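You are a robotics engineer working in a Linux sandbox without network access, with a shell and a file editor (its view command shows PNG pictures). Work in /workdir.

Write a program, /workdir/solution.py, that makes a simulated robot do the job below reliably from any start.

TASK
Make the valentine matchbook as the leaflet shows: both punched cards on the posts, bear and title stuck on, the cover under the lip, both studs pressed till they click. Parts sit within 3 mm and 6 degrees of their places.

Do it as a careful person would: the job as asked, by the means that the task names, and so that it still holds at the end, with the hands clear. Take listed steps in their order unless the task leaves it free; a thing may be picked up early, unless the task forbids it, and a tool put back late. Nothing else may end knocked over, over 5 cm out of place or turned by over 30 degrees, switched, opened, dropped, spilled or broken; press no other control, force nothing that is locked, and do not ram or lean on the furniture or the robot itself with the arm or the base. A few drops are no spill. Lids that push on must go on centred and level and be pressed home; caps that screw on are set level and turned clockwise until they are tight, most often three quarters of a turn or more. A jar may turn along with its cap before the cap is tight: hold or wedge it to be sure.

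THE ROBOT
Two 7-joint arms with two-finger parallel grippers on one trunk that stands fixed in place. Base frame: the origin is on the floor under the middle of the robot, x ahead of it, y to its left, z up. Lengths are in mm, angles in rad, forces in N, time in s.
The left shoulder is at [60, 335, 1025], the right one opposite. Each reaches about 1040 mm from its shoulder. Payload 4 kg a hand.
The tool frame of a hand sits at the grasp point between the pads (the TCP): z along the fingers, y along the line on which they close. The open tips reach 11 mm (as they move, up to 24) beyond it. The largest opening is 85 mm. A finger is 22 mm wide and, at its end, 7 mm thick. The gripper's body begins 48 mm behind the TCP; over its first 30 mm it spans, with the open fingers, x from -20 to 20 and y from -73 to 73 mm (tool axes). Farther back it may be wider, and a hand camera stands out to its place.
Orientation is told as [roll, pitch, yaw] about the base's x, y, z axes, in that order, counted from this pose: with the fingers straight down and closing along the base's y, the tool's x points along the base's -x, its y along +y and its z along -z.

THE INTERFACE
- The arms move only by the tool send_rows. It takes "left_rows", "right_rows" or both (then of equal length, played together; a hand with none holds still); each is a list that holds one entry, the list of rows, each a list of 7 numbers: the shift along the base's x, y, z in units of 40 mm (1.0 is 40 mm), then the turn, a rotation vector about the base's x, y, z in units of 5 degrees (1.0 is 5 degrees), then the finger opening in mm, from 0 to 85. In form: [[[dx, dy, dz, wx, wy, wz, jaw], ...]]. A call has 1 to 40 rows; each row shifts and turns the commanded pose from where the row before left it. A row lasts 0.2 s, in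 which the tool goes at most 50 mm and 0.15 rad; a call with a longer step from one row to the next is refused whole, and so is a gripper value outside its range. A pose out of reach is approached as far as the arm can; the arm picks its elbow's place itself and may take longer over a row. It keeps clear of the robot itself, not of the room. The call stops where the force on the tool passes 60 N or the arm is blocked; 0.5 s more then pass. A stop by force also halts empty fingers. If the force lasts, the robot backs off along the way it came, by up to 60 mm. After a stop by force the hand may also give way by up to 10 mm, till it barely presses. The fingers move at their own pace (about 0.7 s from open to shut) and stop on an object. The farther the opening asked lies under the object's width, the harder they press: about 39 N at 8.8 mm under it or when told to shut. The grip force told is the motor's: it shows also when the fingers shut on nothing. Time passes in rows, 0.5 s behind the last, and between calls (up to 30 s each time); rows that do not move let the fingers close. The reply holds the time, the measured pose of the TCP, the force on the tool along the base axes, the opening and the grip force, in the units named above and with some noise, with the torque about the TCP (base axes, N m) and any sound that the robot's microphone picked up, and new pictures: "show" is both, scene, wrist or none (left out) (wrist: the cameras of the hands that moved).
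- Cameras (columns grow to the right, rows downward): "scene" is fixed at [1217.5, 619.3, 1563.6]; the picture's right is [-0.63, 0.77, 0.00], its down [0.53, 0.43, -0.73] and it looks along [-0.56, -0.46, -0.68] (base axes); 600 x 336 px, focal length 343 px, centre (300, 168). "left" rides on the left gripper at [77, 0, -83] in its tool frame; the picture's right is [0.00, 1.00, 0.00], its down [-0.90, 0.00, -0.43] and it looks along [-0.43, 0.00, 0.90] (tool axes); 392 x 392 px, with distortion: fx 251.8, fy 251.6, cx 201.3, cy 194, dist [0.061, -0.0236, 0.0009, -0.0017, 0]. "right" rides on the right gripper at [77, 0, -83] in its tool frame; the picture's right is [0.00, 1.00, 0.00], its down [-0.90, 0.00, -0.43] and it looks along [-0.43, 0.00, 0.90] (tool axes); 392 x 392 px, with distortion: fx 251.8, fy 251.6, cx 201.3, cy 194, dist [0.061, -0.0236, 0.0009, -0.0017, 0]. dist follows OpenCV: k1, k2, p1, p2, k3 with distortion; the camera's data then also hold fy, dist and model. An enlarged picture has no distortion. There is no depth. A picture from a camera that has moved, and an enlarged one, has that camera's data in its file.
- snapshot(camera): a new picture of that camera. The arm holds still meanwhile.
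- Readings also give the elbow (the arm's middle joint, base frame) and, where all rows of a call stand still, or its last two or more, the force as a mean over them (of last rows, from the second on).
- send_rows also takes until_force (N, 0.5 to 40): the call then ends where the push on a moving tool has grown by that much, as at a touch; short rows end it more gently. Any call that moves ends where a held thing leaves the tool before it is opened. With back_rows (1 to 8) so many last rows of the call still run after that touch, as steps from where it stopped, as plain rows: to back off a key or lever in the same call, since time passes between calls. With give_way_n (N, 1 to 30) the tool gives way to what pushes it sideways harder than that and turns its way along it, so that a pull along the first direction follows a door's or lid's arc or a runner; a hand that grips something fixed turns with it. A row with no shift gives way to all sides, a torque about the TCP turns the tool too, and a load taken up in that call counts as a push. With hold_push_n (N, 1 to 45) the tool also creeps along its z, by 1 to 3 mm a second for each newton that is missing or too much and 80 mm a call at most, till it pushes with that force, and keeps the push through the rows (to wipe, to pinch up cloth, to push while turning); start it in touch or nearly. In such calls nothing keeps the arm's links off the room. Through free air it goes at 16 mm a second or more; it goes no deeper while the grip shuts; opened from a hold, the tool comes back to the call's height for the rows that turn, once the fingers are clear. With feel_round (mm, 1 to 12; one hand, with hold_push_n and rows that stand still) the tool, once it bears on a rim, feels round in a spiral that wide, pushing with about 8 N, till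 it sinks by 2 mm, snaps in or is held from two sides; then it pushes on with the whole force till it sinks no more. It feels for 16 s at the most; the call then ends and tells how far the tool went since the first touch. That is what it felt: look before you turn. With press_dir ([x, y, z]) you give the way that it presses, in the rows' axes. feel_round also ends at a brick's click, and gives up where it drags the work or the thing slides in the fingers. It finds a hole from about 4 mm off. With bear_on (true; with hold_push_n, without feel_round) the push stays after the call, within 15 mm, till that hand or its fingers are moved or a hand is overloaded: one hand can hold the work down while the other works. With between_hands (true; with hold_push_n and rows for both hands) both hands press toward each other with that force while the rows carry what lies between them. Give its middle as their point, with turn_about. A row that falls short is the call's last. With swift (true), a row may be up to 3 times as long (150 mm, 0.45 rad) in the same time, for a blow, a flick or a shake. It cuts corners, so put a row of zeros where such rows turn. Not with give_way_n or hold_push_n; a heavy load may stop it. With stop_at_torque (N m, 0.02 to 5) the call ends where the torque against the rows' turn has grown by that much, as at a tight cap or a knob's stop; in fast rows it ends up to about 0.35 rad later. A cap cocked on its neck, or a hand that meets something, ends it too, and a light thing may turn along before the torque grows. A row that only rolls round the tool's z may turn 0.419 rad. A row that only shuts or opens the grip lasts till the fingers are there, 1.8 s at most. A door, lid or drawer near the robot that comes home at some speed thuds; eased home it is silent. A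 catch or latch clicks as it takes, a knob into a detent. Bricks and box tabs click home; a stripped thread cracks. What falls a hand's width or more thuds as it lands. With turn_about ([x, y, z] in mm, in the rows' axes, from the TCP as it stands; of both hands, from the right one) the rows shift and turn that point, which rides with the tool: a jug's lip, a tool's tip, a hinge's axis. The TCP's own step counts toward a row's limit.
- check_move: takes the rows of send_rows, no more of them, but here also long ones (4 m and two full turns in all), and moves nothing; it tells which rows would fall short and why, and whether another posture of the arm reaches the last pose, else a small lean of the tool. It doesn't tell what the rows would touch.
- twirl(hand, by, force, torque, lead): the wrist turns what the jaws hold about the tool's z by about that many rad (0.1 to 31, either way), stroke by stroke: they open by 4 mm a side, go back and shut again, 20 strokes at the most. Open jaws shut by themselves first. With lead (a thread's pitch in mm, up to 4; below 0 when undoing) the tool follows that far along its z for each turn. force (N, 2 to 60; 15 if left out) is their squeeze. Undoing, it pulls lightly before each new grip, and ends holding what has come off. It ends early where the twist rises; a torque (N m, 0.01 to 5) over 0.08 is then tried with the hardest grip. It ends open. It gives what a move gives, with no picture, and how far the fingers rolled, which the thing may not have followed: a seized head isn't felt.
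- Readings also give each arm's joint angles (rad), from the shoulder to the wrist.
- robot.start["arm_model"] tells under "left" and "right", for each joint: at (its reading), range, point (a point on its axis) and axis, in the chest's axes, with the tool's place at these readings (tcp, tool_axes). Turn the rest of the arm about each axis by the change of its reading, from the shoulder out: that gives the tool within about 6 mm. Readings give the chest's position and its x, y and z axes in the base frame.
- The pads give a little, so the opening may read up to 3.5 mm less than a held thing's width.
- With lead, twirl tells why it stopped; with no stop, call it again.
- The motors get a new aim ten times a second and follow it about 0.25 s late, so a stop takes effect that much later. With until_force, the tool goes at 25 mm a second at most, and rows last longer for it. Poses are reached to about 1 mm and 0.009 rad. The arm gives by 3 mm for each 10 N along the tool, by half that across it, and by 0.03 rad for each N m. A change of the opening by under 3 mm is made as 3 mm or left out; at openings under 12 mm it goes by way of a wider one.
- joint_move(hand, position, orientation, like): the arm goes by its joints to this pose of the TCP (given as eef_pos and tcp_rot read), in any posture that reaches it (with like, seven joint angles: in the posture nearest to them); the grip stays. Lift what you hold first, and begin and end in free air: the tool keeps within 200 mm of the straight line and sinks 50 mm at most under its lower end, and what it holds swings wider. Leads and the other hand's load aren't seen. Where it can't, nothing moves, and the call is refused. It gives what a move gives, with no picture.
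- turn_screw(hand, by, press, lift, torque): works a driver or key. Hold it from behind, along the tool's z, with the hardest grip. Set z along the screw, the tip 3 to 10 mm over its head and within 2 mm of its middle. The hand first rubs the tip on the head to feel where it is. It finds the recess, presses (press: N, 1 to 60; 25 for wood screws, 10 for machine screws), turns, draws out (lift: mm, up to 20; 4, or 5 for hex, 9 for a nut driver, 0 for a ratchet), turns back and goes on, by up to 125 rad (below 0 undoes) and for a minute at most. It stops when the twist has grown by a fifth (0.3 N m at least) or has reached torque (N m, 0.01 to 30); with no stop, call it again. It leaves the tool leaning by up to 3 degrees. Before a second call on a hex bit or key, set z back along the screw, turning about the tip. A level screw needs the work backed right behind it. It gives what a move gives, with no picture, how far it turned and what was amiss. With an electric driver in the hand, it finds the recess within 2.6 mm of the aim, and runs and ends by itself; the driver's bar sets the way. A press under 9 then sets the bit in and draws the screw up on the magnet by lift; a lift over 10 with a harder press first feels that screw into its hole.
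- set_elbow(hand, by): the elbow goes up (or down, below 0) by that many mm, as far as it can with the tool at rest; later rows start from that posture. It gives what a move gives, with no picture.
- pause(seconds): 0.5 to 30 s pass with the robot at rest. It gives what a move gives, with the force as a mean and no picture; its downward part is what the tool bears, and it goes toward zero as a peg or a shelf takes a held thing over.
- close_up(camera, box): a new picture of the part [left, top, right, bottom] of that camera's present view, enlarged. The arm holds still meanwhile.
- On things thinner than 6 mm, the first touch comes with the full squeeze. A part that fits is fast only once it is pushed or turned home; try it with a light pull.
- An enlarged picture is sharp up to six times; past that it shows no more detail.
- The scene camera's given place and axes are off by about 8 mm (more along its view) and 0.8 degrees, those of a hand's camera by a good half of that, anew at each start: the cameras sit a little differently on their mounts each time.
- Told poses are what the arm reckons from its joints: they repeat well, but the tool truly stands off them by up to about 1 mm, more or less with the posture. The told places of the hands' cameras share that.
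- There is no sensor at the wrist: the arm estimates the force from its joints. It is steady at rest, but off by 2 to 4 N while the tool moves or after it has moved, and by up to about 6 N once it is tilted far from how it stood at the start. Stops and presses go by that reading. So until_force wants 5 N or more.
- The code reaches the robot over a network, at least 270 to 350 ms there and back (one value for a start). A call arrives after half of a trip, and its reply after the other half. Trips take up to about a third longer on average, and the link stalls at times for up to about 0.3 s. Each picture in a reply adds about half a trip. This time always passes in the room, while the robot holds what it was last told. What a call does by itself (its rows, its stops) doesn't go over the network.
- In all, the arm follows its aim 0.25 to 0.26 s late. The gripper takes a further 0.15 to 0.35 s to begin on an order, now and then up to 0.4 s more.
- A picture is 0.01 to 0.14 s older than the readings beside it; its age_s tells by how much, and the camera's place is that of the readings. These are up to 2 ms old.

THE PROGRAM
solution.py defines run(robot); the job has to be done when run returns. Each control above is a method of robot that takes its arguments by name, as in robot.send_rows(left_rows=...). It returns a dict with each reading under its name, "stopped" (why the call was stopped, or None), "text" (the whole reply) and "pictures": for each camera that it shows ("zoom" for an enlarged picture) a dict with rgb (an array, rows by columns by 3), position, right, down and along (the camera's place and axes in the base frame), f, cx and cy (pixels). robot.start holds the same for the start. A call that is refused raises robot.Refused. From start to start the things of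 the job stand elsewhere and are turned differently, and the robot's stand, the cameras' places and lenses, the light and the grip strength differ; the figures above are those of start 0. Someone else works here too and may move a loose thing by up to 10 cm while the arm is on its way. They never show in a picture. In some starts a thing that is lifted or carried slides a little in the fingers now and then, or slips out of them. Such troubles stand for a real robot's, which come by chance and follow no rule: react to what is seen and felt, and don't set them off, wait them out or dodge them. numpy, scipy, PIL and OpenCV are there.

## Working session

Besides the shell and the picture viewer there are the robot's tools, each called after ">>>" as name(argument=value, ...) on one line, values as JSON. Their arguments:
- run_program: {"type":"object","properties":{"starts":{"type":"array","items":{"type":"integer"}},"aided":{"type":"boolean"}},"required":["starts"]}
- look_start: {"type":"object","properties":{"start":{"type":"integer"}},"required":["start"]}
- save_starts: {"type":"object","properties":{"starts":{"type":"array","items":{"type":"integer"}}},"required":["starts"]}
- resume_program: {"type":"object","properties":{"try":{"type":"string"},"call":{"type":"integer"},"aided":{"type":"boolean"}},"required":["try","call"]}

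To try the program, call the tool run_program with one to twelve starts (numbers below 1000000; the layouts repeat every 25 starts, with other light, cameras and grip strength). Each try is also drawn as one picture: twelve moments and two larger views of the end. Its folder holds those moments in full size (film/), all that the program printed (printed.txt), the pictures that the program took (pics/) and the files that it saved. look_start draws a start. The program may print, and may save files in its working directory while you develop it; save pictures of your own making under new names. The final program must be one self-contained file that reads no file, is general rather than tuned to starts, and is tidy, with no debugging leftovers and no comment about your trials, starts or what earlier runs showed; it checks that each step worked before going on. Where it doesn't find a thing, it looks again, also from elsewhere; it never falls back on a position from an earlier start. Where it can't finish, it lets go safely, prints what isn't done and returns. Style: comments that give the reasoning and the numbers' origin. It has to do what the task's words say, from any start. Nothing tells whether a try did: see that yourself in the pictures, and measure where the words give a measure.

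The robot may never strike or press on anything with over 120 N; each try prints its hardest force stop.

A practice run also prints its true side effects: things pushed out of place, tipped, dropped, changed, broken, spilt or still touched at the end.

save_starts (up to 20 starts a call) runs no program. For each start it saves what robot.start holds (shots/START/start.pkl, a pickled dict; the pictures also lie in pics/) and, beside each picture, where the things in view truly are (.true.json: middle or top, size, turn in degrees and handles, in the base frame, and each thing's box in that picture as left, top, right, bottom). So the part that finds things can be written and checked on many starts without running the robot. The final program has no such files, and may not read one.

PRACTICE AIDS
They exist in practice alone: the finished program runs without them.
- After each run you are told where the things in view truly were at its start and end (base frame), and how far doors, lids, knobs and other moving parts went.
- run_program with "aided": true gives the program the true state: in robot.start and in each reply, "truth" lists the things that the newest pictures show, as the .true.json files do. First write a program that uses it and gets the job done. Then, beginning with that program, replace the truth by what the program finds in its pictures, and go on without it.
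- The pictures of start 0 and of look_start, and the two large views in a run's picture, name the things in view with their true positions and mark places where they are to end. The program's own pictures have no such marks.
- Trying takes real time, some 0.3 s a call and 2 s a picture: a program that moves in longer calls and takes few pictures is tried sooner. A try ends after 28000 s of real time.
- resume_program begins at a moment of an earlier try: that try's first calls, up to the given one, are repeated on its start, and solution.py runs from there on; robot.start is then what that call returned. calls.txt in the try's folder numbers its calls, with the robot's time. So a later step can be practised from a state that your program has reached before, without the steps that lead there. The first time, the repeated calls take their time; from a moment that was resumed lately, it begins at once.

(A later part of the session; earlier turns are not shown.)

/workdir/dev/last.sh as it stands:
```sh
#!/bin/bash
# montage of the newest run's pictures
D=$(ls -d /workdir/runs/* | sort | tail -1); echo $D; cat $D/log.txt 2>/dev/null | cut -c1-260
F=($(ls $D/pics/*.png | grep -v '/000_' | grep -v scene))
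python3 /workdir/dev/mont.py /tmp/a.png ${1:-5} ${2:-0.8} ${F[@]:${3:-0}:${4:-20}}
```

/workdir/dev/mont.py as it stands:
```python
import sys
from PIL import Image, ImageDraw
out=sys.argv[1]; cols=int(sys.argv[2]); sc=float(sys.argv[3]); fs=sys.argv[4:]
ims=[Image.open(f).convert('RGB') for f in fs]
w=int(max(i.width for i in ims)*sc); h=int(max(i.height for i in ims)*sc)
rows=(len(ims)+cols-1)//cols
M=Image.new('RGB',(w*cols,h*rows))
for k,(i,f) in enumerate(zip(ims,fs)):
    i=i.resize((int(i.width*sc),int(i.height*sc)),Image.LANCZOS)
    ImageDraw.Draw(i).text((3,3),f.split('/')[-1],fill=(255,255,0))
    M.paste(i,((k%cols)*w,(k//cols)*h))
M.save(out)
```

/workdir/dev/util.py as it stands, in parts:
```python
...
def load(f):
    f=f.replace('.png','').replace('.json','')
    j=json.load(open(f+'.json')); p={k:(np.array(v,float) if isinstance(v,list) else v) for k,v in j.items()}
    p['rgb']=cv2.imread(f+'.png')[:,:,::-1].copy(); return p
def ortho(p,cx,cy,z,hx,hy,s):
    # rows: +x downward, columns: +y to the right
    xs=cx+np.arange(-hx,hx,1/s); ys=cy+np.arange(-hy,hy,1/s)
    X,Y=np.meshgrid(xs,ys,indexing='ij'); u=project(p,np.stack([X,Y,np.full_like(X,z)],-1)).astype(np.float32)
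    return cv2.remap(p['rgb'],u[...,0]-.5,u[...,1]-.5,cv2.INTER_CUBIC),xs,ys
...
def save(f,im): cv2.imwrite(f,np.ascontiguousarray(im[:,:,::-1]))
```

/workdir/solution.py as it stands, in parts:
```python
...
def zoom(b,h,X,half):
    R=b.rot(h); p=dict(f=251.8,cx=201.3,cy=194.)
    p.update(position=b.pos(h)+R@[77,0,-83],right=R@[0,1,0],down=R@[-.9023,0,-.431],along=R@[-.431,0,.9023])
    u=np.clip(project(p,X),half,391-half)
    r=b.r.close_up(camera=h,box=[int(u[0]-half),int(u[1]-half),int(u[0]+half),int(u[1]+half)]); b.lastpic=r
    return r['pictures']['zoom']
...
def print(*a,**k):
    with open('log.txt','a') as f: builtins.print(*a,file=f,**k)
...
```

```bash
cd /workdir; dev/last.sh 4 1 0 24 | grep -v joint
```

```text
/workdir/runs/025_start0
 right t 282.4 p [658.8, 11.1, 814.7] err [0. 0. 0.] [0. 0. 0.] F [-0.3, -1.5, 1.2] w 13.5 gf 38.9 []
    desc 8 [ 0.3 -0.6  0.4] [0.6, -0.2, 1.7]
    desc 6 [-0.6  0.6 -0.2] [1.2, -0.2, 2.2]
    desc 4 [ 0.5 -0.6 -0.4] [1.0, 0.6, 1.7]
    desc 2 [-0.4  0.1  0.2] [1.1, 0.4, 2.7]
    desc 0 [0.3 0.7 0.1] [1.0, 1.0, 2.1]
   dn0 right t 293.4 p [658.9, 9.1, 810.2] err [-0.4  0.6 -0.4] [-0.   0.  -0.1] F [0.9, 1.0, 1.9] w 13.5 gf 38.5 []
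     T red press stud:[659, 15, 784] y-2.0 t2 [776.0, 792.0]
           t=293.4 spine None cover 96.5 foot 76.4 lip 104.4 | wrap [641.0, -29.0, 768.0] y-180.0 t0 | FL [0.3, 0.9, 5.4] FR [0.9, 1.0, 1.9]
   dn1 right t 295.7 p [658.8, 9.2, 808.1] err [-0.5  0.7 -0.5] [-0.   0.  -0.1] F [0.7, 1.2, 2.4] w 13.5 gf 39.0 []
   dn2 right t 297.5 p [659.0, 9.2, 807.7] err [-0.3  0.7  1.1] [ 0.1 -0.1 -0. ] F [-0.2, 0.6, 5.2] w 13.5 gf 38.5 []
   dn3 right t 299.4 p [659.1, 9.3, 807.8] err [-0.2  0.8  3.2] [ 0.1 -0.1 -0. ] F [-1.1, -0.1, 7.9] w 13.5 gf 39.3 []
     T red press stud:[659, 15, 781] y-2.0 t2 [773.0, 790.0]
           t=299.4 spine None cover 96.5 foot 76.4 lip 104.4 | wrap [641.0, -29.0, 768.0] y-179.0 t0 | FL [0.5, 1.1, 5.1] FR [-1.1, -0.1, 7.9]
   dn4 right t 301.6 p [659.5, 9.5, 807.7] err [0.2 1.  5.1] [ 0.2 -0.2 -0.1] F [-2.1, -0.7, 10.5] w 13.5 gf 39.1 []
   dn5 right t 303.4 p [659.6, 9.7, 807.7] err [0.3 1.2 7.1] [ 0.3 -0.3 -0. ] F [-1.9, -0.3, 12.6] w 13.5 gf 38.8 []
   dn6 right t 305.2 p [659.9, 9.9, 807.6] err [0.6 1.4 9. ] [ 0.4 -0.3 -0. ] F [-2.9, -0.9, 15.0] w 13.5 gf 38.5 []
     T red press stud:[660, 15, 781] y-2.0 t2 [773.0, 789.0]
           t=305.2 spine None cover 96.5 foot 76.7 lip 104.1 | wrap [642.0, -28.0, 768.0] y-179.0 t0 | FL [1.5, 1.3, 4.8] FR [-2.9, -0.9, 15.0]
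   dn7 right t 307.5 p [660.2, 9.7, 806.3] err [0.9 1.2 9.7] [ 0.4 -0.4 -0.1] F [-3.1, -1.2, 15.8] w 13.5 gf 38.4 ['heard: snap']
   dn8 right t 309.4 p [660.7, 10.1, 806.2] err [ 1.4  1.6 11.6] [ 0.5 -0.5 -0. ] F [-3.1, -1.1, 18.1] w 13.5 gf 39.5 []
   dn9 right t 311.2 p [661.2, 10.8, 806.4] err [ 1.9  2.3 13.8] [ 0.6 -0.5 -0. ] F [-3.8, -1.6, 20.6] w 13.5 gf 38.5 []
     T red press stud:[661, 16, 780] y-2.0 t1 [772.0, 788.0]
           t=311.2 spine None cover 96.1 foot 80.0 lip 101.3 | wrap [644.0, -27.0, 768.0] y-179.0 t0 | FL [2.9, 2.5, 4.0] FR [-3.8, -1.6, 20.6]
   dn10 right t 313.4 p [661.6, 11.1, 806.4] err [ 2.3  2.6 15.8] [ 0.7 -0.7 -0. ] F [-3.6, -1.2, 22.8] w 13.5 gf 38.8 []
   dn11 right t 315.2 p [662.0, 11.4, 806.2] err [ 2.7  2.9 17.6] [ 0.7 -0.7 -0. ] F [-4.3, -1.8, 25.2] w 13.5 gf 39.1 []
   dn12 right t 317.1 p [662.5, 11.8, 806.2] err [ 3.2  3.3 19.6] [ 0.9 -0.8  0. ] F [-3.8, -1.3, 27.1] w 13.5 gf 39.2 []
     T red press stud:[663, 18, 780] y-2.0 t1 [772.0, 788.0]
           t=317.1 spine None cover 96.0 foot 81.4 lip 100.1 | wrap [646.0, -26.0, 768.0] y-179.0 t0 | FL [2.9, 1.4, 4.0] FR [-3.8, -1.3, 27.1]
   dn13 right t 319.4 p [662.9, 12.1, 806.2] err [ 3.6  3.6 21.6] [ 1. -1.  0.] F [-3.4, -1.0, 29.2] w 13.5 gf 38.5 []
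   dn14 right t 321.3 p [663.4, 12.5, 806.1] err [ 4.1  4.  23.5] [ 1.2 -1.   0.1] F [-4.2, -1.5, 31.4] w 13.5 gf 38.5 []
   dn15 right t 323.1 p [663.8, 13.0, 804.5] err [ 4.5  4.5 23.9] [ 1.2 -1.1  0.1] F [-4.0, -0.5, 32.3] w 13.5 gf 38.2 []
     T red press stud:[664, 19, 780] y-2.0 t0 [772.0, 788.0]
           t=323.1 spine None cover 96.0 foot 82.5 lip 99.1 | wrap [647.0, -25.0, 768.0] y-179.0 t0 | FL [3.0, 1.7, 3.7] FR [-4.0, -0.5, 32.3]
     T red press stud:[665, 19, 780] y-2.0 t0 [772.0, 788.0]
           t=323.1 spine None cover 96.0 foot 82.6 lip 99.0 | wrap [647.0, -25.0, 768.0] y-179.0 t0 | FL [3.0, 1.7, 3.7] FR [-4.0, -0.5, 32.3]
```

View /workdir/runs/025_start0/film.png

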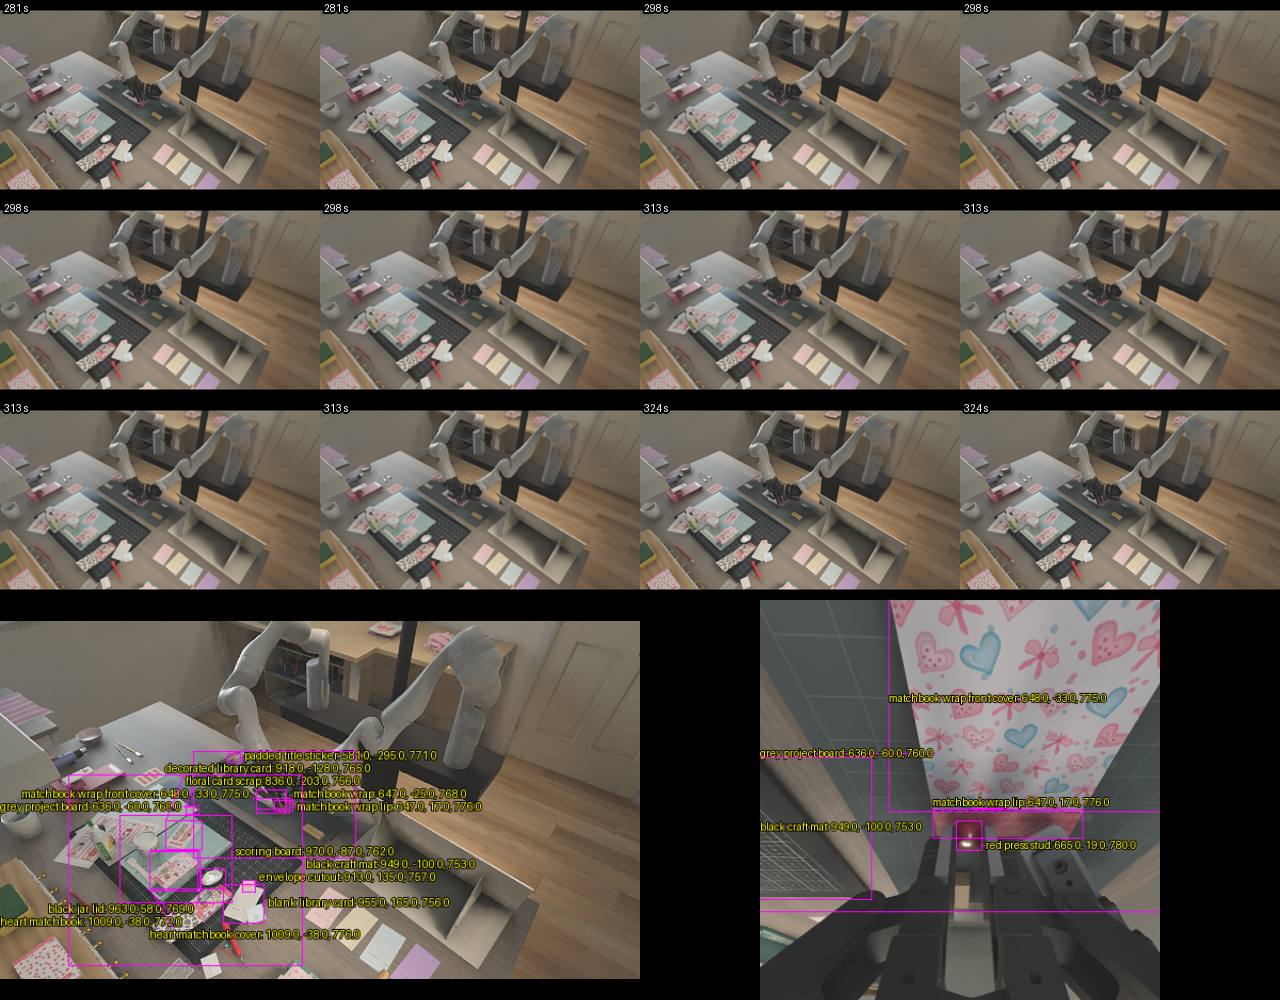

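View /workdir/dev/leaf34.png

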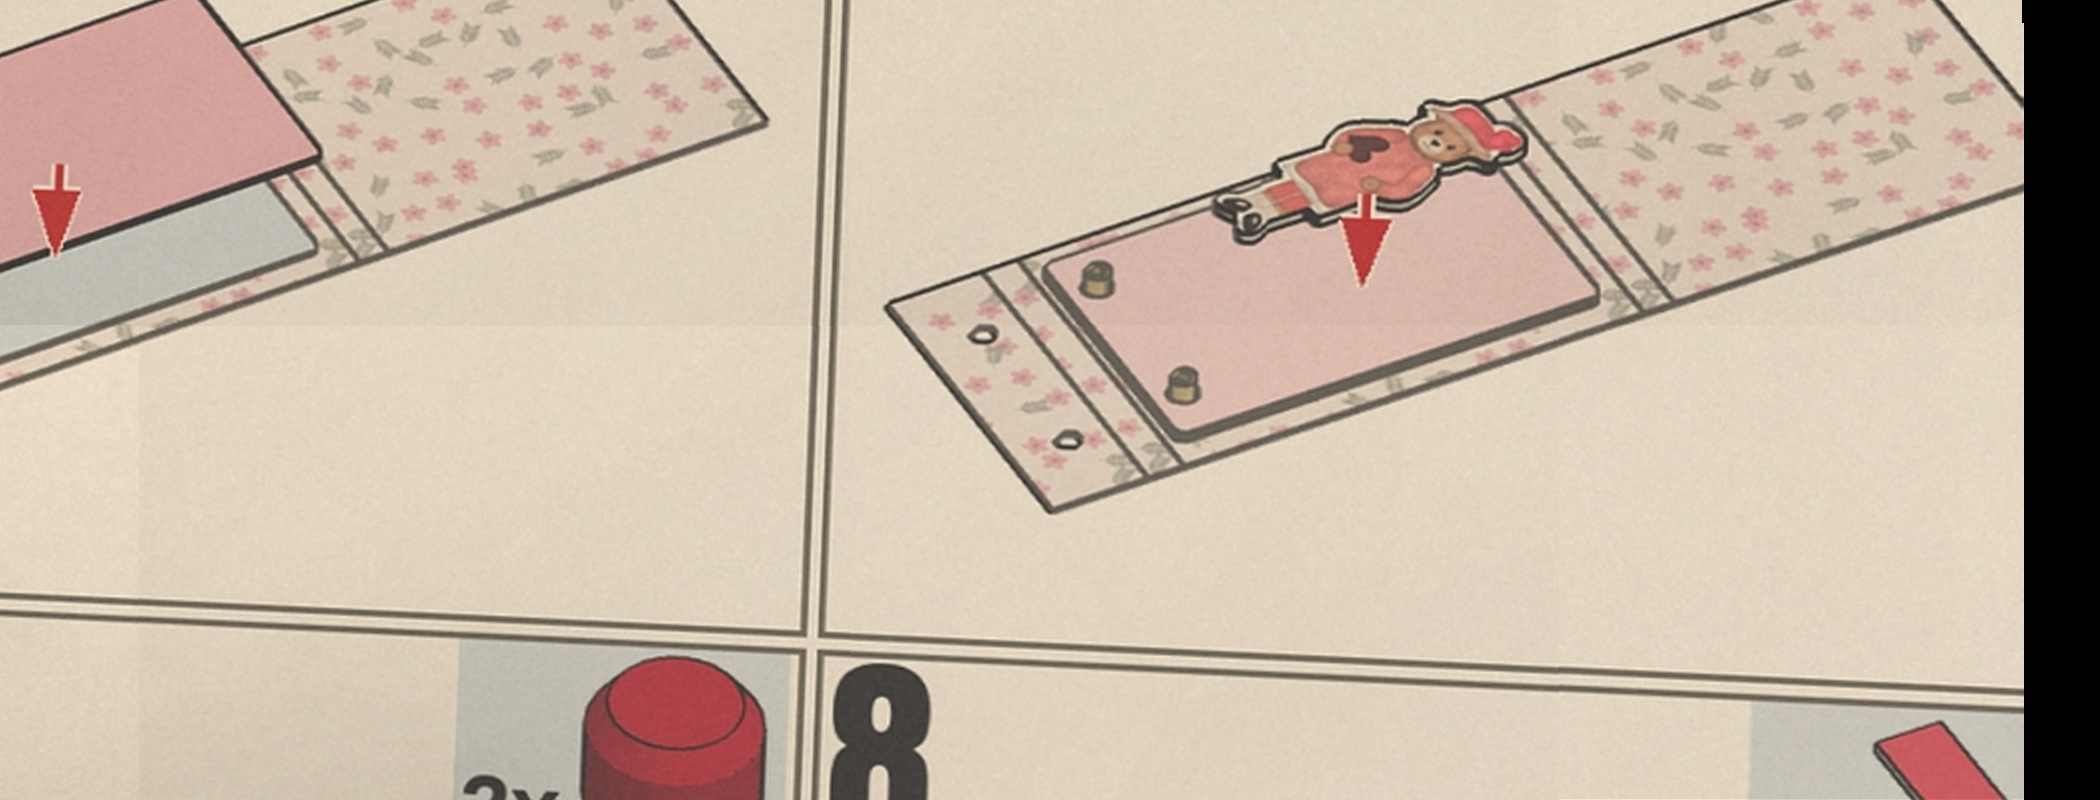

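```bash
cd /workdir; cat dev/stitch.py; cat dev/util.py; for d in runs/00[2-9]*; do echo $d $(ls $d/pics/*.png | wc -l) $(ls $d/pics/*zoom.png 2>/dev/null| wc -l); done; sed -n '/^def run/,$p' runs/011_start0/solution.py; sed -n '/^def run/,$p' runs/014_start0/solution.py
```

```text
import sys,json,glob,numpy as np,cv2
fs=sorted(glob.glob(sys.argv[1]+'/pics/*zoom.png'))
S=np.zeros((1500,1600,3),np.uint8)
for f in fs:
    j=json.load(open(f[:-3]+'json')); im=cv2.imread(f)
    F=1100; k=F/j['f']
    M=np.array([[k,0,800-k*j['cx']],[0,k,800-k*j['cy']]])
    w=cv2.warpAffine(im,M,(1600,1500),flags=cv2.INTER_CUBIC); m=cv2.warpAffine(np.ones(im.shape[:2],np.uint8),M,(1600,1500),flags=cv2.INTER_NEAREST)
    m=cv2.erode(m,np.ones((7,7)))
    S[m>0]=w[m>0]
cv2.imwrite('/tmp/a.png',np.clip(S[::-1,::-1].astype(float)*1.4,0,255).astype(np.uint8))
import json,numpy as np,cv2,sys
sys.path.insert(0,'/workdir/dev')
from base import *
def load(f):
    f=f.replace('.png','').replace('.json','')
    j=json.load(open(f+'.json')); p={k:(np.array(v,float) if isinstance(v,list) else v) for k,v in j.items()}
    p['rgb']=cv2.imread(f+'.png')[:,:,::-1].copy(); return p
def ortho(p,cx,cy,z,hx,hy,s):
    # rows: +x downward, columns: +y to the right
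    xs=cx+np.arange(-hx,hx,1/s); ys=cy+np.arange(-hy,hy,1/s)
    X,Y=np.meshgrid(xs,ys,indexing='ij'); u=project(p,np.stack([X,Y,np.full_like(X,z)],-1)).astype(np.float32)
    return cv2.remap(p['rgb'],u[...,0]-.5,u[...,1]-.5,cv2.INTER_CUBIC),xs,ys
def grid(im,xs,ys,step=10):
    im=im.copy()
    for x in np.arange(np.ceil(xs[0]/step)*step,xs[-1],step):
        r=int(round((x-xs[0])/(xs[1]-xs[0]))); cv2.line(im,(0,r),(12,r),(255,255,0),1); cv2.putText(im,'%d'%x,(14,r+4),0,.4,(255,255,0))
    for y in np.arange(np.ceil(ys[0]/step)*step,ys[-1],step):
        c=int(round((y-ys[0])/(ys[1]-ys[0]))); cv2.line(im,(c,0),(c,12),(255,255,0),1); cv2.putText(im,'%d'%y,(c-10,24),0,.35,(255,255,0))
    return im
def save(f,im): cv2.imwrite(f,np.ascontiguousarray(im[:,:,::-1]))
runs/002_start0 16 8
runs/003_start0 20 16
runs/004_start0 30 23
runs/005_start0 16 4
runs/006_start0 24 0
runs/007_start0 19 0
runs/008_start0 13 4
runs/009_start0 5 2
def run(robot):
    b=Bot(robot); h='left'
    b.go(h,[600,130,900],w=np.radians([0,0,270]))
    card(b,h,675,155,-2,'blue p',6)
    b.go(h,[560,200,900])
    b.go('right',[640,-275,900],ori(0,0,-90))
    card(b,'right',675,-275,2,'pink p',6)
    b.go('right',[560,-275,900])
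    R=ori(0,0,-90)
    b.go(h,[580,138.5,830],R,jaw=40)
    P=[580,135,767.7+tip(26)]; b.go(h,P,R,step=10); fine(b,h,P,R,tries=2); b.rep(h)
    b.go(h,b.cp[h],jaw=22,n=4); b.rep(h); zoom(b,h,[580,138.5,772],75); truth(b,'bear',r=b.lastpic)
    b.go(h,b.cp[h]+[0,0,30],step=10); b.go(h,[640,-41.5,825],R,step=25)
    P=[640,-41.5,800]; b.go(h,P,R,step=8); fine(b,h,P,R,tries=2); zoom(b,h,[640,-38,776],75); truth(b,'bear',r=b.lastpic)
    b.go(h,b.cp[h]-[0,0,9],step=1,until_force=5); b.rep(h)
    b.go(h,b.cp[h],jaw=34,n=3);  b.go(h,b.cp[h]+[0,0,15],show='wrist'); truth(b,'bear','punched')
    b.go(h,b.cp[h],jaw=0,n=4); b.go(h,b.cp[h]-[0,0,20],step=2,until_force=10); b.rep(h); print(b.last['text'][-200:])
    b.go(h,b.cp[h]+[0,0,50],step=10,jaw=0,show='wrist'); truth(b,'bear','punched')
    b.go(h,[600,130,900],w=np.radians([0,0,-270]))
    b.go('right',[600,-230,900],ori(),jaw=85)
def run(robot):
    b=Bot(robot); h='left'; b.jaw[h]=22; g='right'
    def z(tag): b.rep(h,tag); b.rep(g,'   '); zoom(b,h,np.array([640,-42,772.]),80); truth(b,'bear','pink p',r=b.lastpic)
    R=rv(60,0,0)@ori(0,0,-90)
    def at(y,zz): return np.array([640,y,zz])-R@[-11,0,24.5]
    b.go(g,at(-130,830),R,jaw=0)
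    b.go(g,at(-58,790),R,step=15); z('near')
    b.go(h,[640.3,-41.5,795.6],step=2); z('down')
    b.go(g,at(-58,776),R,step=3); z('776')
    b.go(h,b.cp[h],jaw=28,n=3); z('28')
    b.go(g,at(-58,768),R,step=1,until_force=6); z('press')
    b.go(h,b.cp[h],jaw=40,n=3); z('40')
    b.go(h,b.cp[h]+[0,0,20]); z('up')
    b.go(g,b.cp[g]+[0,0,10],step=3); z('r up')
    b.go(g,at(-130,850),R)
    b.go(h,[640.3,-41.5,795.8],step=4)
    b.go(h,b.cp[h]+[12,0,0],step=1,until_force=5); z('push')
    b.go(h,b.cp[h]+[-6,0,0],step=1); z('back')
    b.go(h,b.cp[h]+[0,0,20],step=3); z('up')
```

```bash
cd /workdir; sed -n '/^def run/,$p' runs/004_start0/solution.py; python3 - <<'EOF'
import json,glob
for f in sorted(glob.glob('runs/004_start0/pics/*zoom.json')):
    j=json.load(open(f)); print(f[-14:],[round(v) for v in j['position']],[round(v,2) for v in j['along']],round(j['f']),round(j['cx']),round(j['cy']))
EOF
python3 dev/stitch.py runs/003_start0
```

```text
def run(robot):
    b=Bot(robot)
    R=ori(0,-35,0)
    b.cam_at('left',[620,400,945],R,230)
    b.rep('left')
    r=robot.snapshot(camera='left')
    for y in (150,190,230):
      for x in (70,110,170,230):
        r=robot.close_up(camera='left',box=[x,y,x+66,y+66])
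    b.go('left',[400,300,1100],ori())
    R=ori(0,-50,0)
    b.cam_at('left',[580,140,765],R,200); b.rep('left')
    robot.snapshot(camera='left')
    zoom(b,'left',[580,140,765],60); zoom(b,'left',[675,155,765],60); zoom(b,'left',[640,20,765],60)
    b.go('left',[400,300,1100],ori())
    b.cam_at('right',[580,-280,765],R,200); b.rep('right')
    robot.snapshot(camera='right')
    zoom(b,'right',[580,-295,765],50); zoom(b,'right',[675,-275,765],50); zoom(b,'right',[496,-331,757],35); zoom(b,'right',[743,-141,757],33)
    b.cam_at('right',[610,-80,765],R,230); b.rep('right')
    robot.snapshot(camera='right')
    zoom(b,'right',[620,-130,765],60); zoom(b,'right',[620,-40,765],60); zoom(b,'right',[620,30,765],50)
    b.go('right',[500,-300,950],ori())
    b.cam_at('right',[496,-331,757],ori(0,15,0),160); b.rep('right')
    zoom(b,'right',[496,-331,757],35)
/003_zoom.json [418, 400, 1058] [0.87, -0.0, -0.49] 1504 775 261
/004_zoom.json [418, 400, 1059] [0.87, -0.0, -0.49] 1498 540 261
/005_zoom.json [418, 400, 1058] [0.87, -0.0, -0.49] 1495 186 261
/006_zoom.json [418, 400, 1059] [0.87, -0.0, -0.49] 1498 -169 261
/007_zoom.json [418, 400, 1058] [0.87, -0.0, -0.49] 1507 776 24
/009_zoom.json [418, 400, 1059] [0.87, -0.0, -0.49] 1502 541 24
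/010_zoom.json [418, 400, 1058] [0.87, -0.0, -0.49] 1498 186 24
/011_zoom.json [418, 400, 1059] [0.87, -0.0, -0.49] 1500 -170 24
/012_zoom.json [418, 400, 1058] [0.87, -0.0, -0.49] 1511 776 -212
/013_zoom.json [418, 400, 1058] [0.87, -0.0, -0.49] 1509 541 -213
/014_zoom.json [418, 400, 1059] [0.87, -0.0, -0.49] 1498 186 -211
/015_zoom.json [418, 400, 1058] [0.87, -0.0, -0.49] 1506 -170 -213
/020_zoom.json [385, 139, 815] [0.97, 0.0, -0.26] 825 193 193
/021_zoom.json [385, 139, 815] [0.97, 0.0, -0.26] 826 154 125
/023_zoom.json [385, 139, 815] [0.97, 0.0, -0.26] 829 580 144
/028_zoom.json [372, -271, 876] [0.92, 0.0, -0.39] 990 298 290
/029_zoom.json [372, -271, 876] [0.92, 0.0, -0.39] 989 212 153
/030_zoom.json [372, -271, 876] [0.92, 0.0, -0.39] 1434 734 750
/031_zoom.json [372, -271, 876] [0.92, 0.0, -0.39] 1502 -300 71
/034_zoom.json [389, -80, 822] [0.97, -0.0, -0.25] 825 365 190
/035_zoom.json [389, -80, 822] [0.97, -0.0, -0.25] 825 57 186
/037_zoom.json [389, -80, 822] [0.97, -0.0, -0.25] 992 -257 184
/041_zoom.json [466, -331, 913] [0.18, -0.0, -0.98] 1410 192 179
```

View /tmp/a.png

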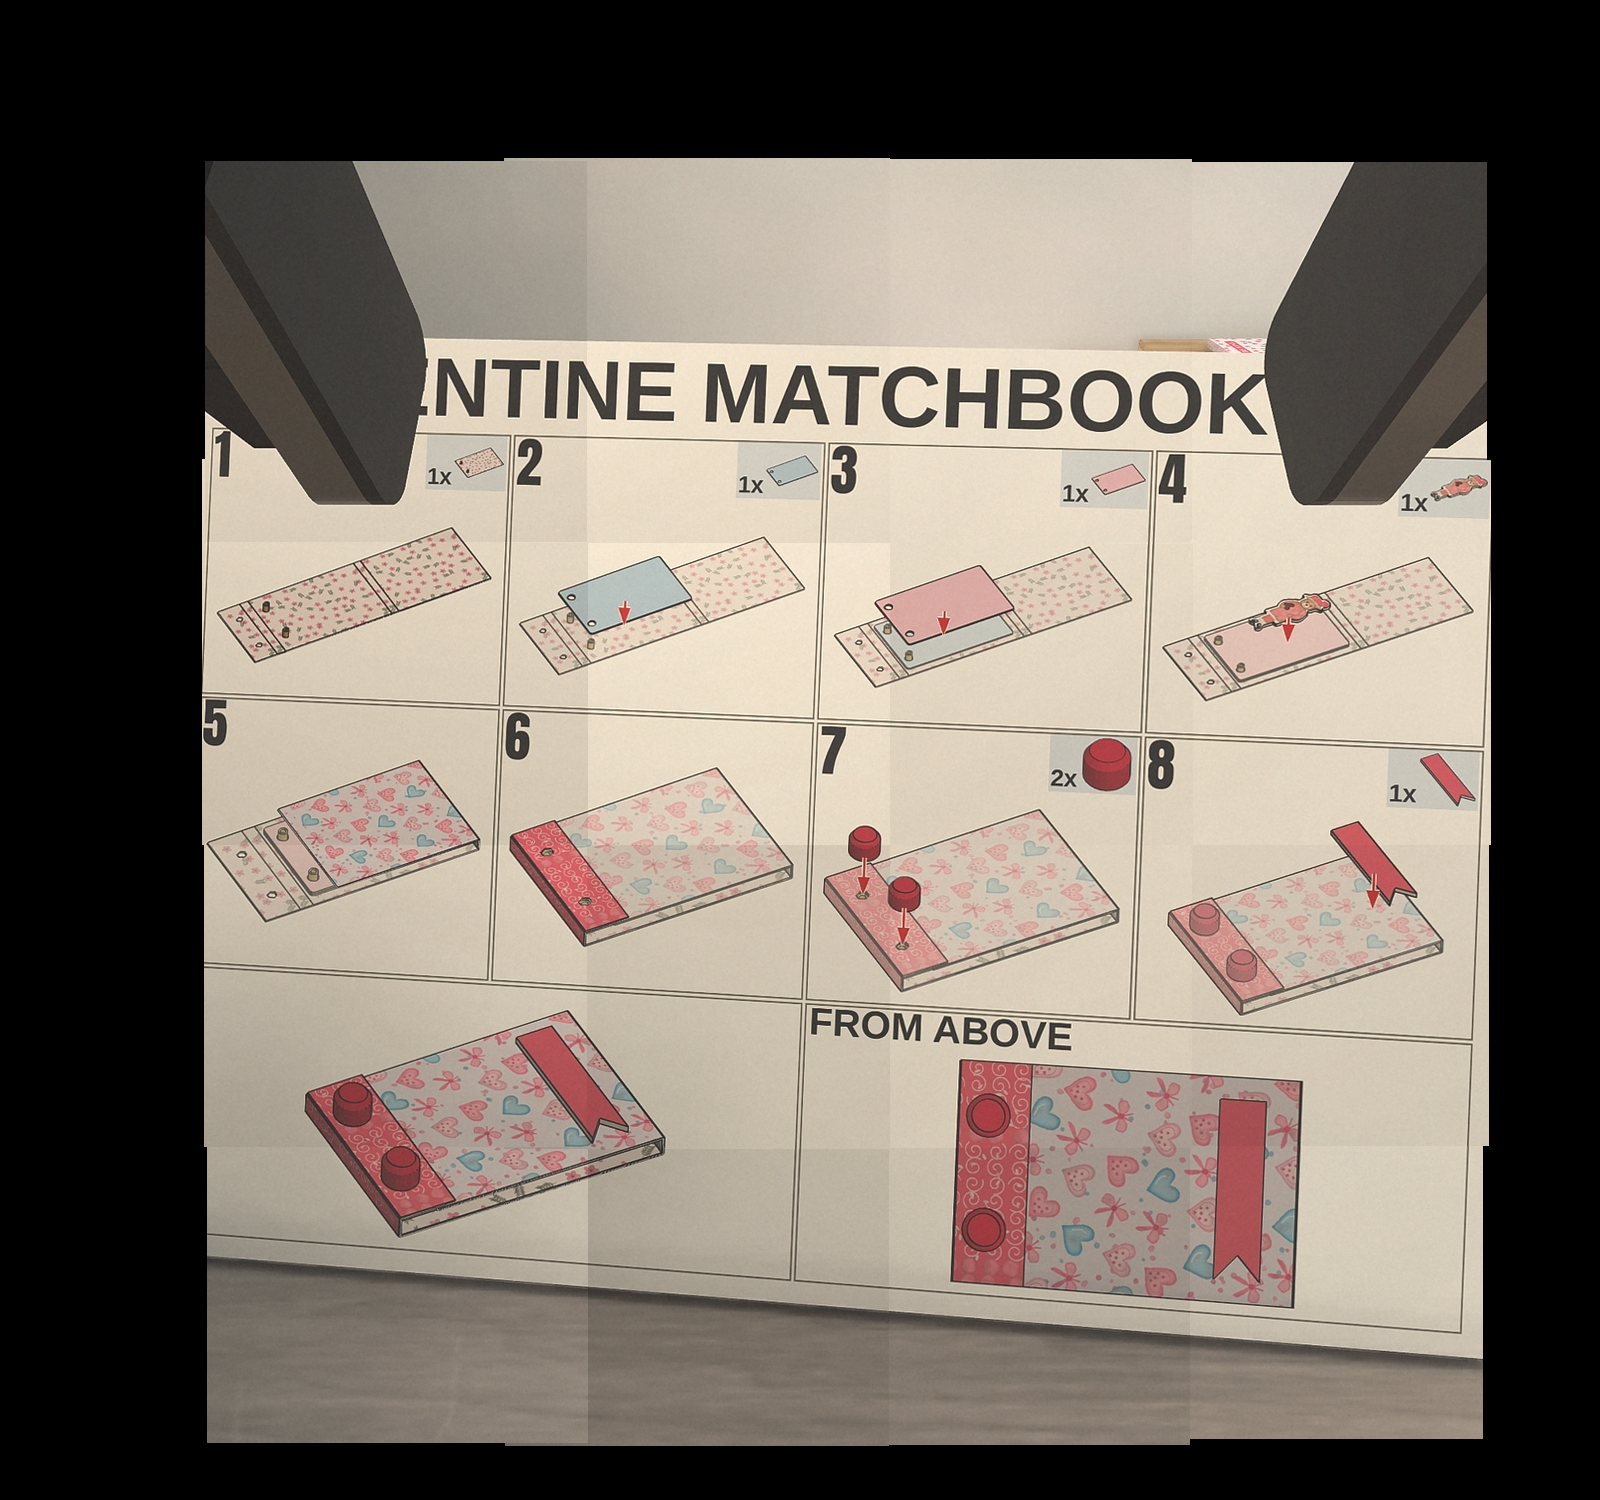

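```bash
cd /workdir; cat > /tmp/s.py <<'EOF'
import sys,json,glob,numpy as np,cv2
fs=sorted(glob.glob('runs/004_start0/pics/*zoom.png'))[:12]
F=2400; S=np.zeros((1600,2600,3),np.uint8)
for f in fs:
    j=json.load(open(f[:-3]+'json')); im=cv2.imread(f); k=F/j['f']
    M=np.array([[k,0,1400-k*j['cx']+ (k-1)/2],[0,k,450-k*j['cy']+(k-1)/2]])
    w=cv2.warpAffine(im,M,(2600,1600),flags=cv2.INTER_CUBIC); m=cv2.warpAffine(np.ones(im.shape[:2],np.uint8),M,(2600,1600),flags=cv2.INTER_NEAREST)
    m=cv2.erode(m,np.ones((7,7))); S[m>0]=w[m>0]
S=np.clip(S[::-1,::-1].astype(float)*1.4,0,255).astype(np.uint8)
cv2.imwrite('/tmp/leaf.png',S); cv2.imwrite('/tmp/a.png',cv2.resize(S,None,fx=.6,fy=.6))
EOF
python3 /tmp/s.py
```

```text
(no output)
```

View /tmp/a.png

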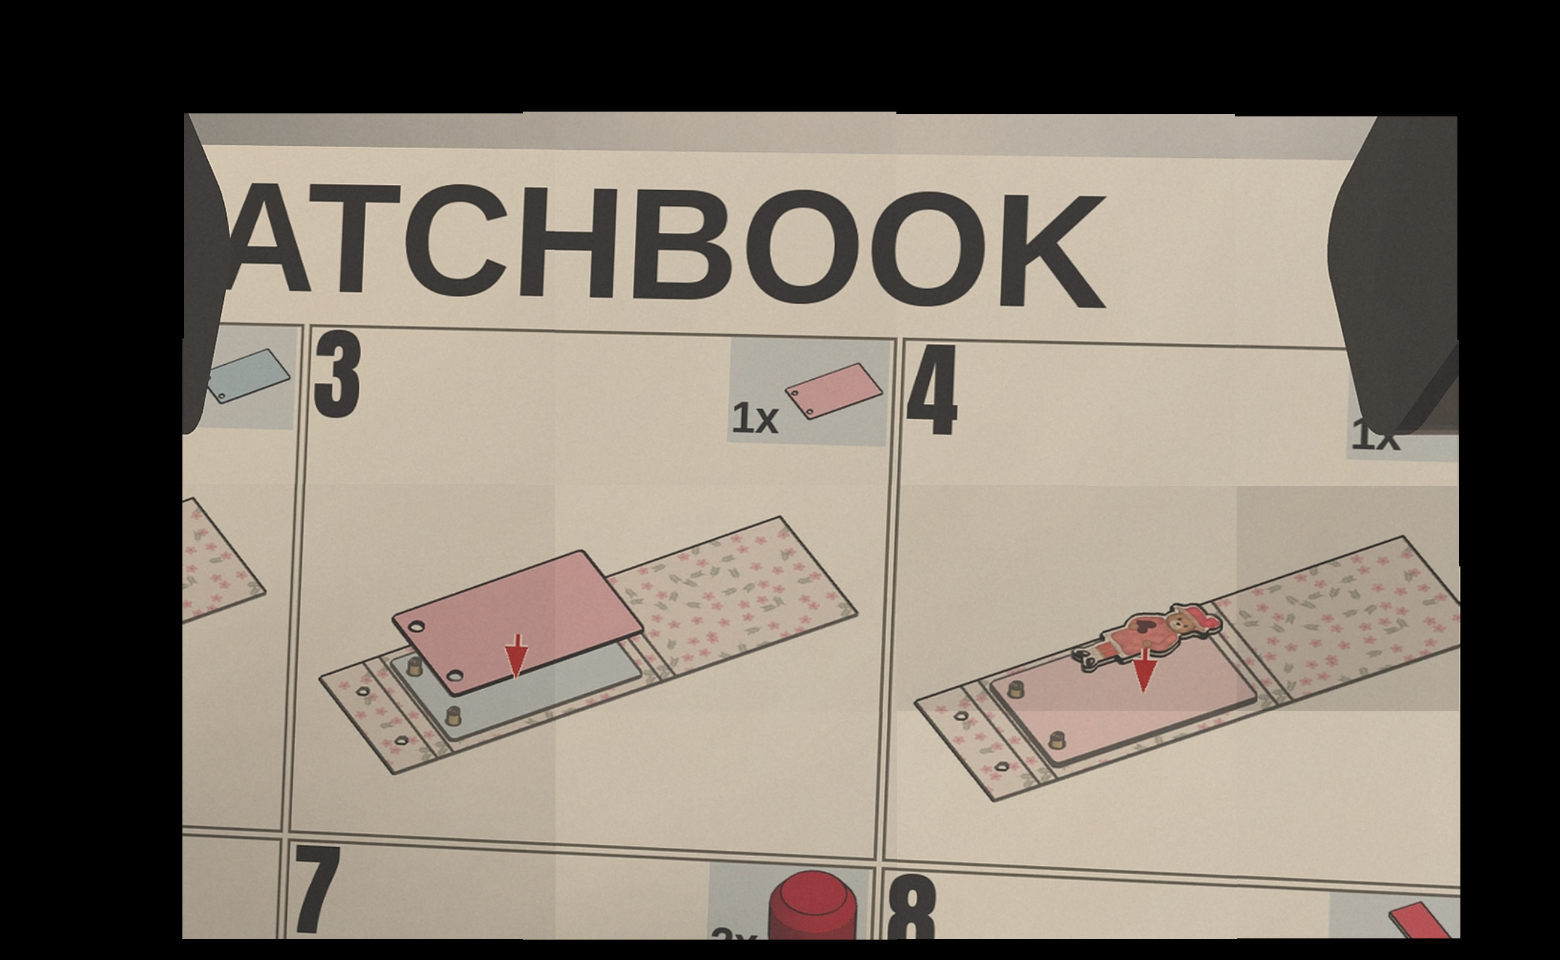

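```bash
cd /workdir; cat > /tmp/s2.py <<'EOF'
import numpy as np,cv2
S=cv2.imread('/tmp/leaf.png'); s=6
def T(x,y): return [(100-y)*s,(80-x)*s]   # +y left, +x up
src3=np.float32([(319,679),(393,774),(858,614),(780,516)])/.6
dst=np.float32([T(35,82),T(-35,82),T(-35,-147),T(35,-147)])
H3=cv2.getPerspectiveTransform(src3,dst); A=cv2.warpPerspective(S,H3,(1560,780),flags=cv2.INTER_CUBIC)
src4=np.float32([(915,702),(993,801),(1488,637),(1404,535)])/.6
H4=cv2.getPerspectiveTransform(src4,dst); B=cv2.warpPerspective(S,H4,(1560,780),flags=cv2.INTER_CUBIC)
g=lambda I:(lambda G:G-cv2.GaussianBlur(G,(0,0),12))(cv2.GaussianBlur(cv2.cvtColor(I,cv2.COLOR_BGR2GRAY).astype(np.float32),(0,0),2))
m=np.zeros(A.shape[:2],np.uint8); m[250:710,90:280]=1; m[250:710,1050:1350]=1; m[650:710,280:1050]=1
Wm=np.eye(3,dtype=np.float32); cc,Wm=cv2.findTransformECC(g(A),g(B),Wm,cv2.MOTION_HOMOGRAPHY,(3,200,1e-6),m,1); print(cc,Wm)
B=cv2.warpPerspective(B,Wm,(1560,780),flags=cv2.INTER_CUBIC|cv2.WARP_INVERSE_MAP)
for I in (A,B):
    for y in range(-140,100,10):
        for x in range(-40,80,10):
            c=tuple(int(v) for v in T(x,y)); cv2.drawMarker(I,c,(255,0,0) if x and y else (0,140,0),cv2.MARKER_CROSS,7,1)
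        cv2.putText(I,str(y),(int(T(0,y)[0])-12,765),0,.45,(255,0,0))
    for x in range(-40,80,10): cv2.putText(I,str(x),(5,int(T(x,0)[1])+4),0,.45,(255,0,0))
cv2.imwrite('/tmp/a.png',np.vstack([A[:,:1200],B[:,:1200]]))
EOF
python3 /tmp/s2.py
```

```text
0.9908514794773645 [[ 1.0030102e+00  9.3485573e-03 -5.8477526e+00]
 [-1.5501056e-03  9.9766123e-01  4.5228930e+00]
 [ 8.2590890e-07  5.0416411e-06  1.0000000e+00]]
```

View /tmp/a.png

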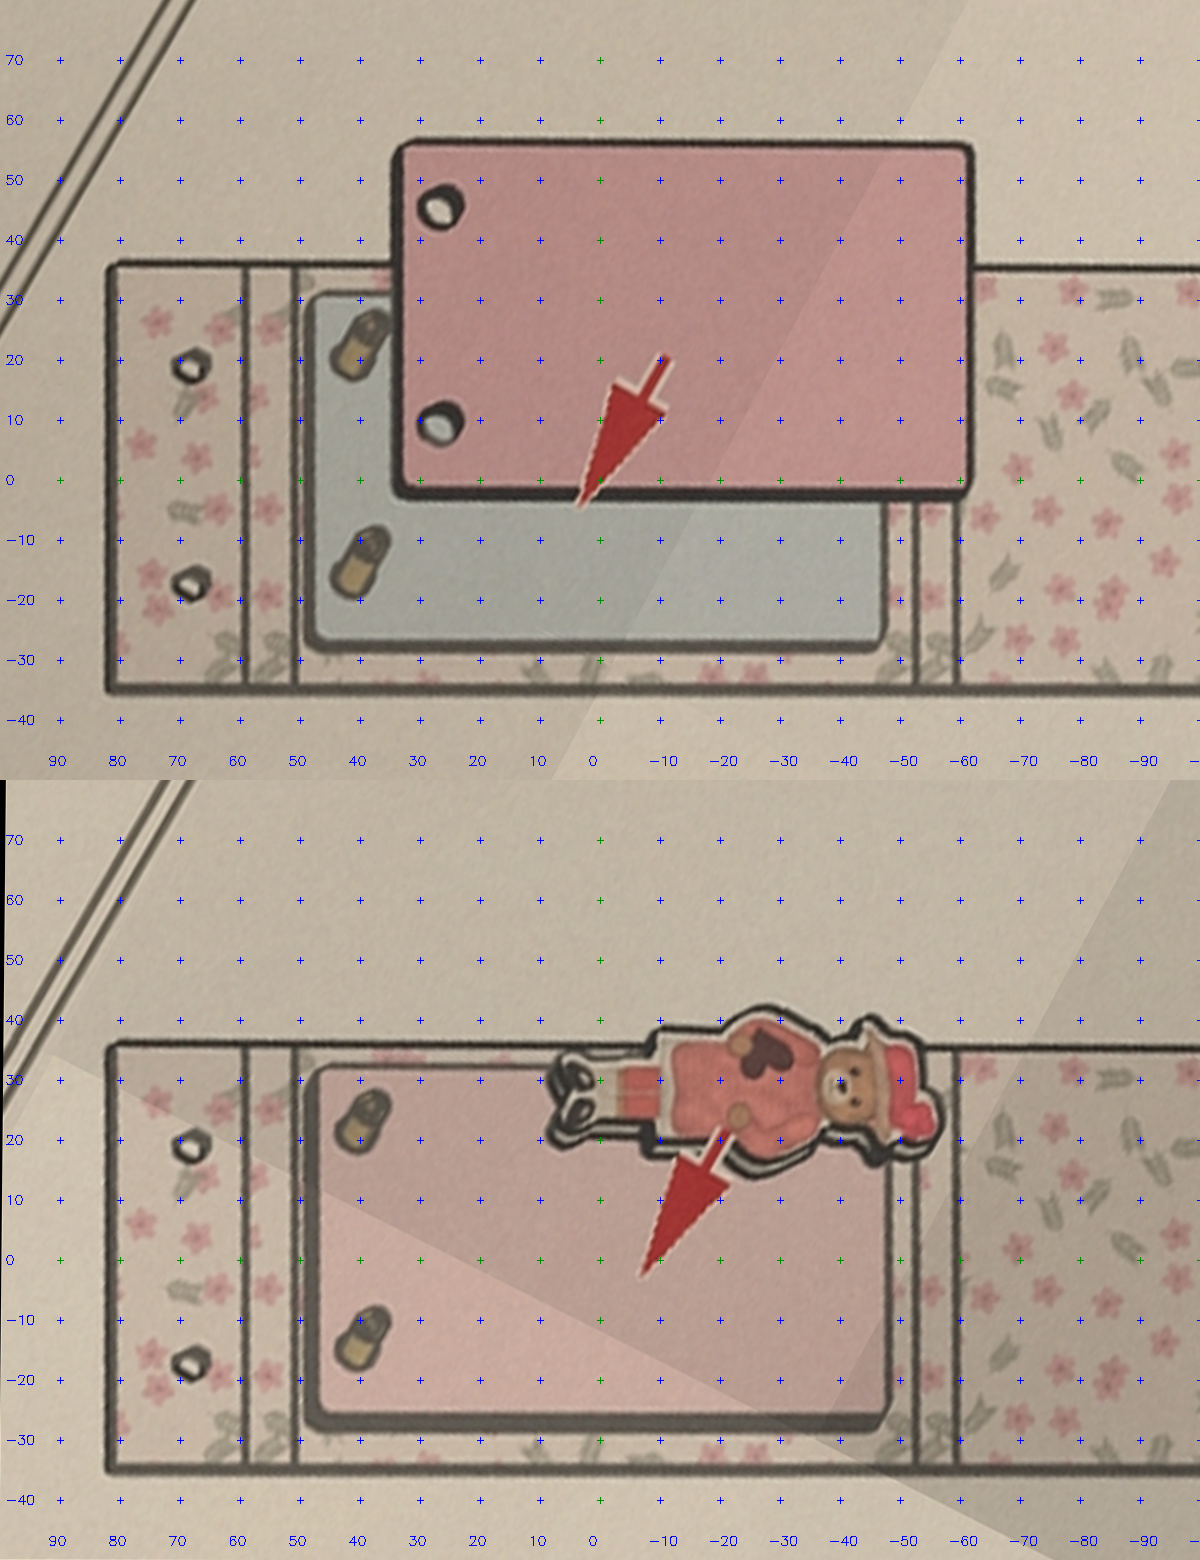

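```bash
cd /workdir; cat > /tmp/s3.py <<'EOF'
import sys; sys.path.insert(0,'dev')
from util import *
import builtins,glob,pickle
print=builtins.print
ims=[]
for s in range(20):
    T={}
    st=[]
    for f in glob.glob(f'shots/{s}/pics/*.true.json'):
        j=json.load(open(f)); j=j if isinstance(j,list) else j.get('things',j)
        for t in j:
            if 'stud' in t['name']:
                if t['centre'] not in [a['centre'] for a in st]: st.append(t)
            else: T[t['name']]=t
    W=np.array(T['matchbook wrap']['centre'])
    S=pickle.load(open(f'shots/{s}/start.pkl','rb'))
    print(s,W[:2],T['matchbook wrap']['yaw'],[(list(map(int,np.array(t['centre'])-[W[0],W[1],0])),t['tilt']) for t in st],np.round(S['left_eef_pos']),np.round(S['right_eef_pos']),S['chest position'] if 'chest position' in S else '')
    if s in (1,2,3,5,8,17):
        p=load(glob.glob(f'shots/{s}/pics/*scene.png')[0]); im,xs,ys=ortho(p,W[0]+20,W[1]-30,760,230,400,1); ims.append(im[::-1,::-1])
save('/tmp/a.png',np.vstack([np.hstack(ims[i:i+2]) for i in (0,2,4)]))
print(S.keys()); print(S['pictures']['left'].keys())
EOF
python3 /tmp/s3.py
```

```text
0 [640. -30.] -180.0 [([-144, -301, 757], 90), ([103, -111, 758], 0)] [ 428.  167. 1106.] [ 401. -225. 1101.] [-0.1, 0.0, 1024.8]
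1 [640. -30.] 180.0 [([-52, 82, 766], 0), ([82, -26, 766], 0)] [ 552.  371. 1001.] [ 436. -145. 1071.] [0.0, -0.1, 1024.6]
2 [690. -30.] 180.0 [([-119, -283, 758], 0), ([84, -116, 766], 0)] [ 435.  149. 1068.] [ 507. -196. 1038.] [-0.0, -0.0, 1024.9]
3 [690.  20.] 180.0 [([-72, 40, 766], 0), ([58, -78, 766], 0)] [ 462.  285. 1048.] [ 531. -115. 1015.] [0.0, 0.1, 1024.8]
4 [690. -80.] 180.0 [([83, -64, 766], 0), ([-103, -105, 766], 0)] [ 507.  195. 1016.] [ 407. -214. 1107.] [0.1, 0.2, 1025.0]
5 [640. -80.] 180.0 [([-78, 0, 766], 0), ([-52, -136, 766], 0)] [ 510.  187. 1028.] [ 487. -242. 1069.] [-0.0, -0.1, 1024.6]Traceback (most recent call last):
  File "/tmp/s3.py", line 15, in <module>
    W=np.array(T['matchbook wrap']['centre'])
               ~^^^^^^^^^^^^^^^^^^
KeyError: 'matchbook wrap'
```

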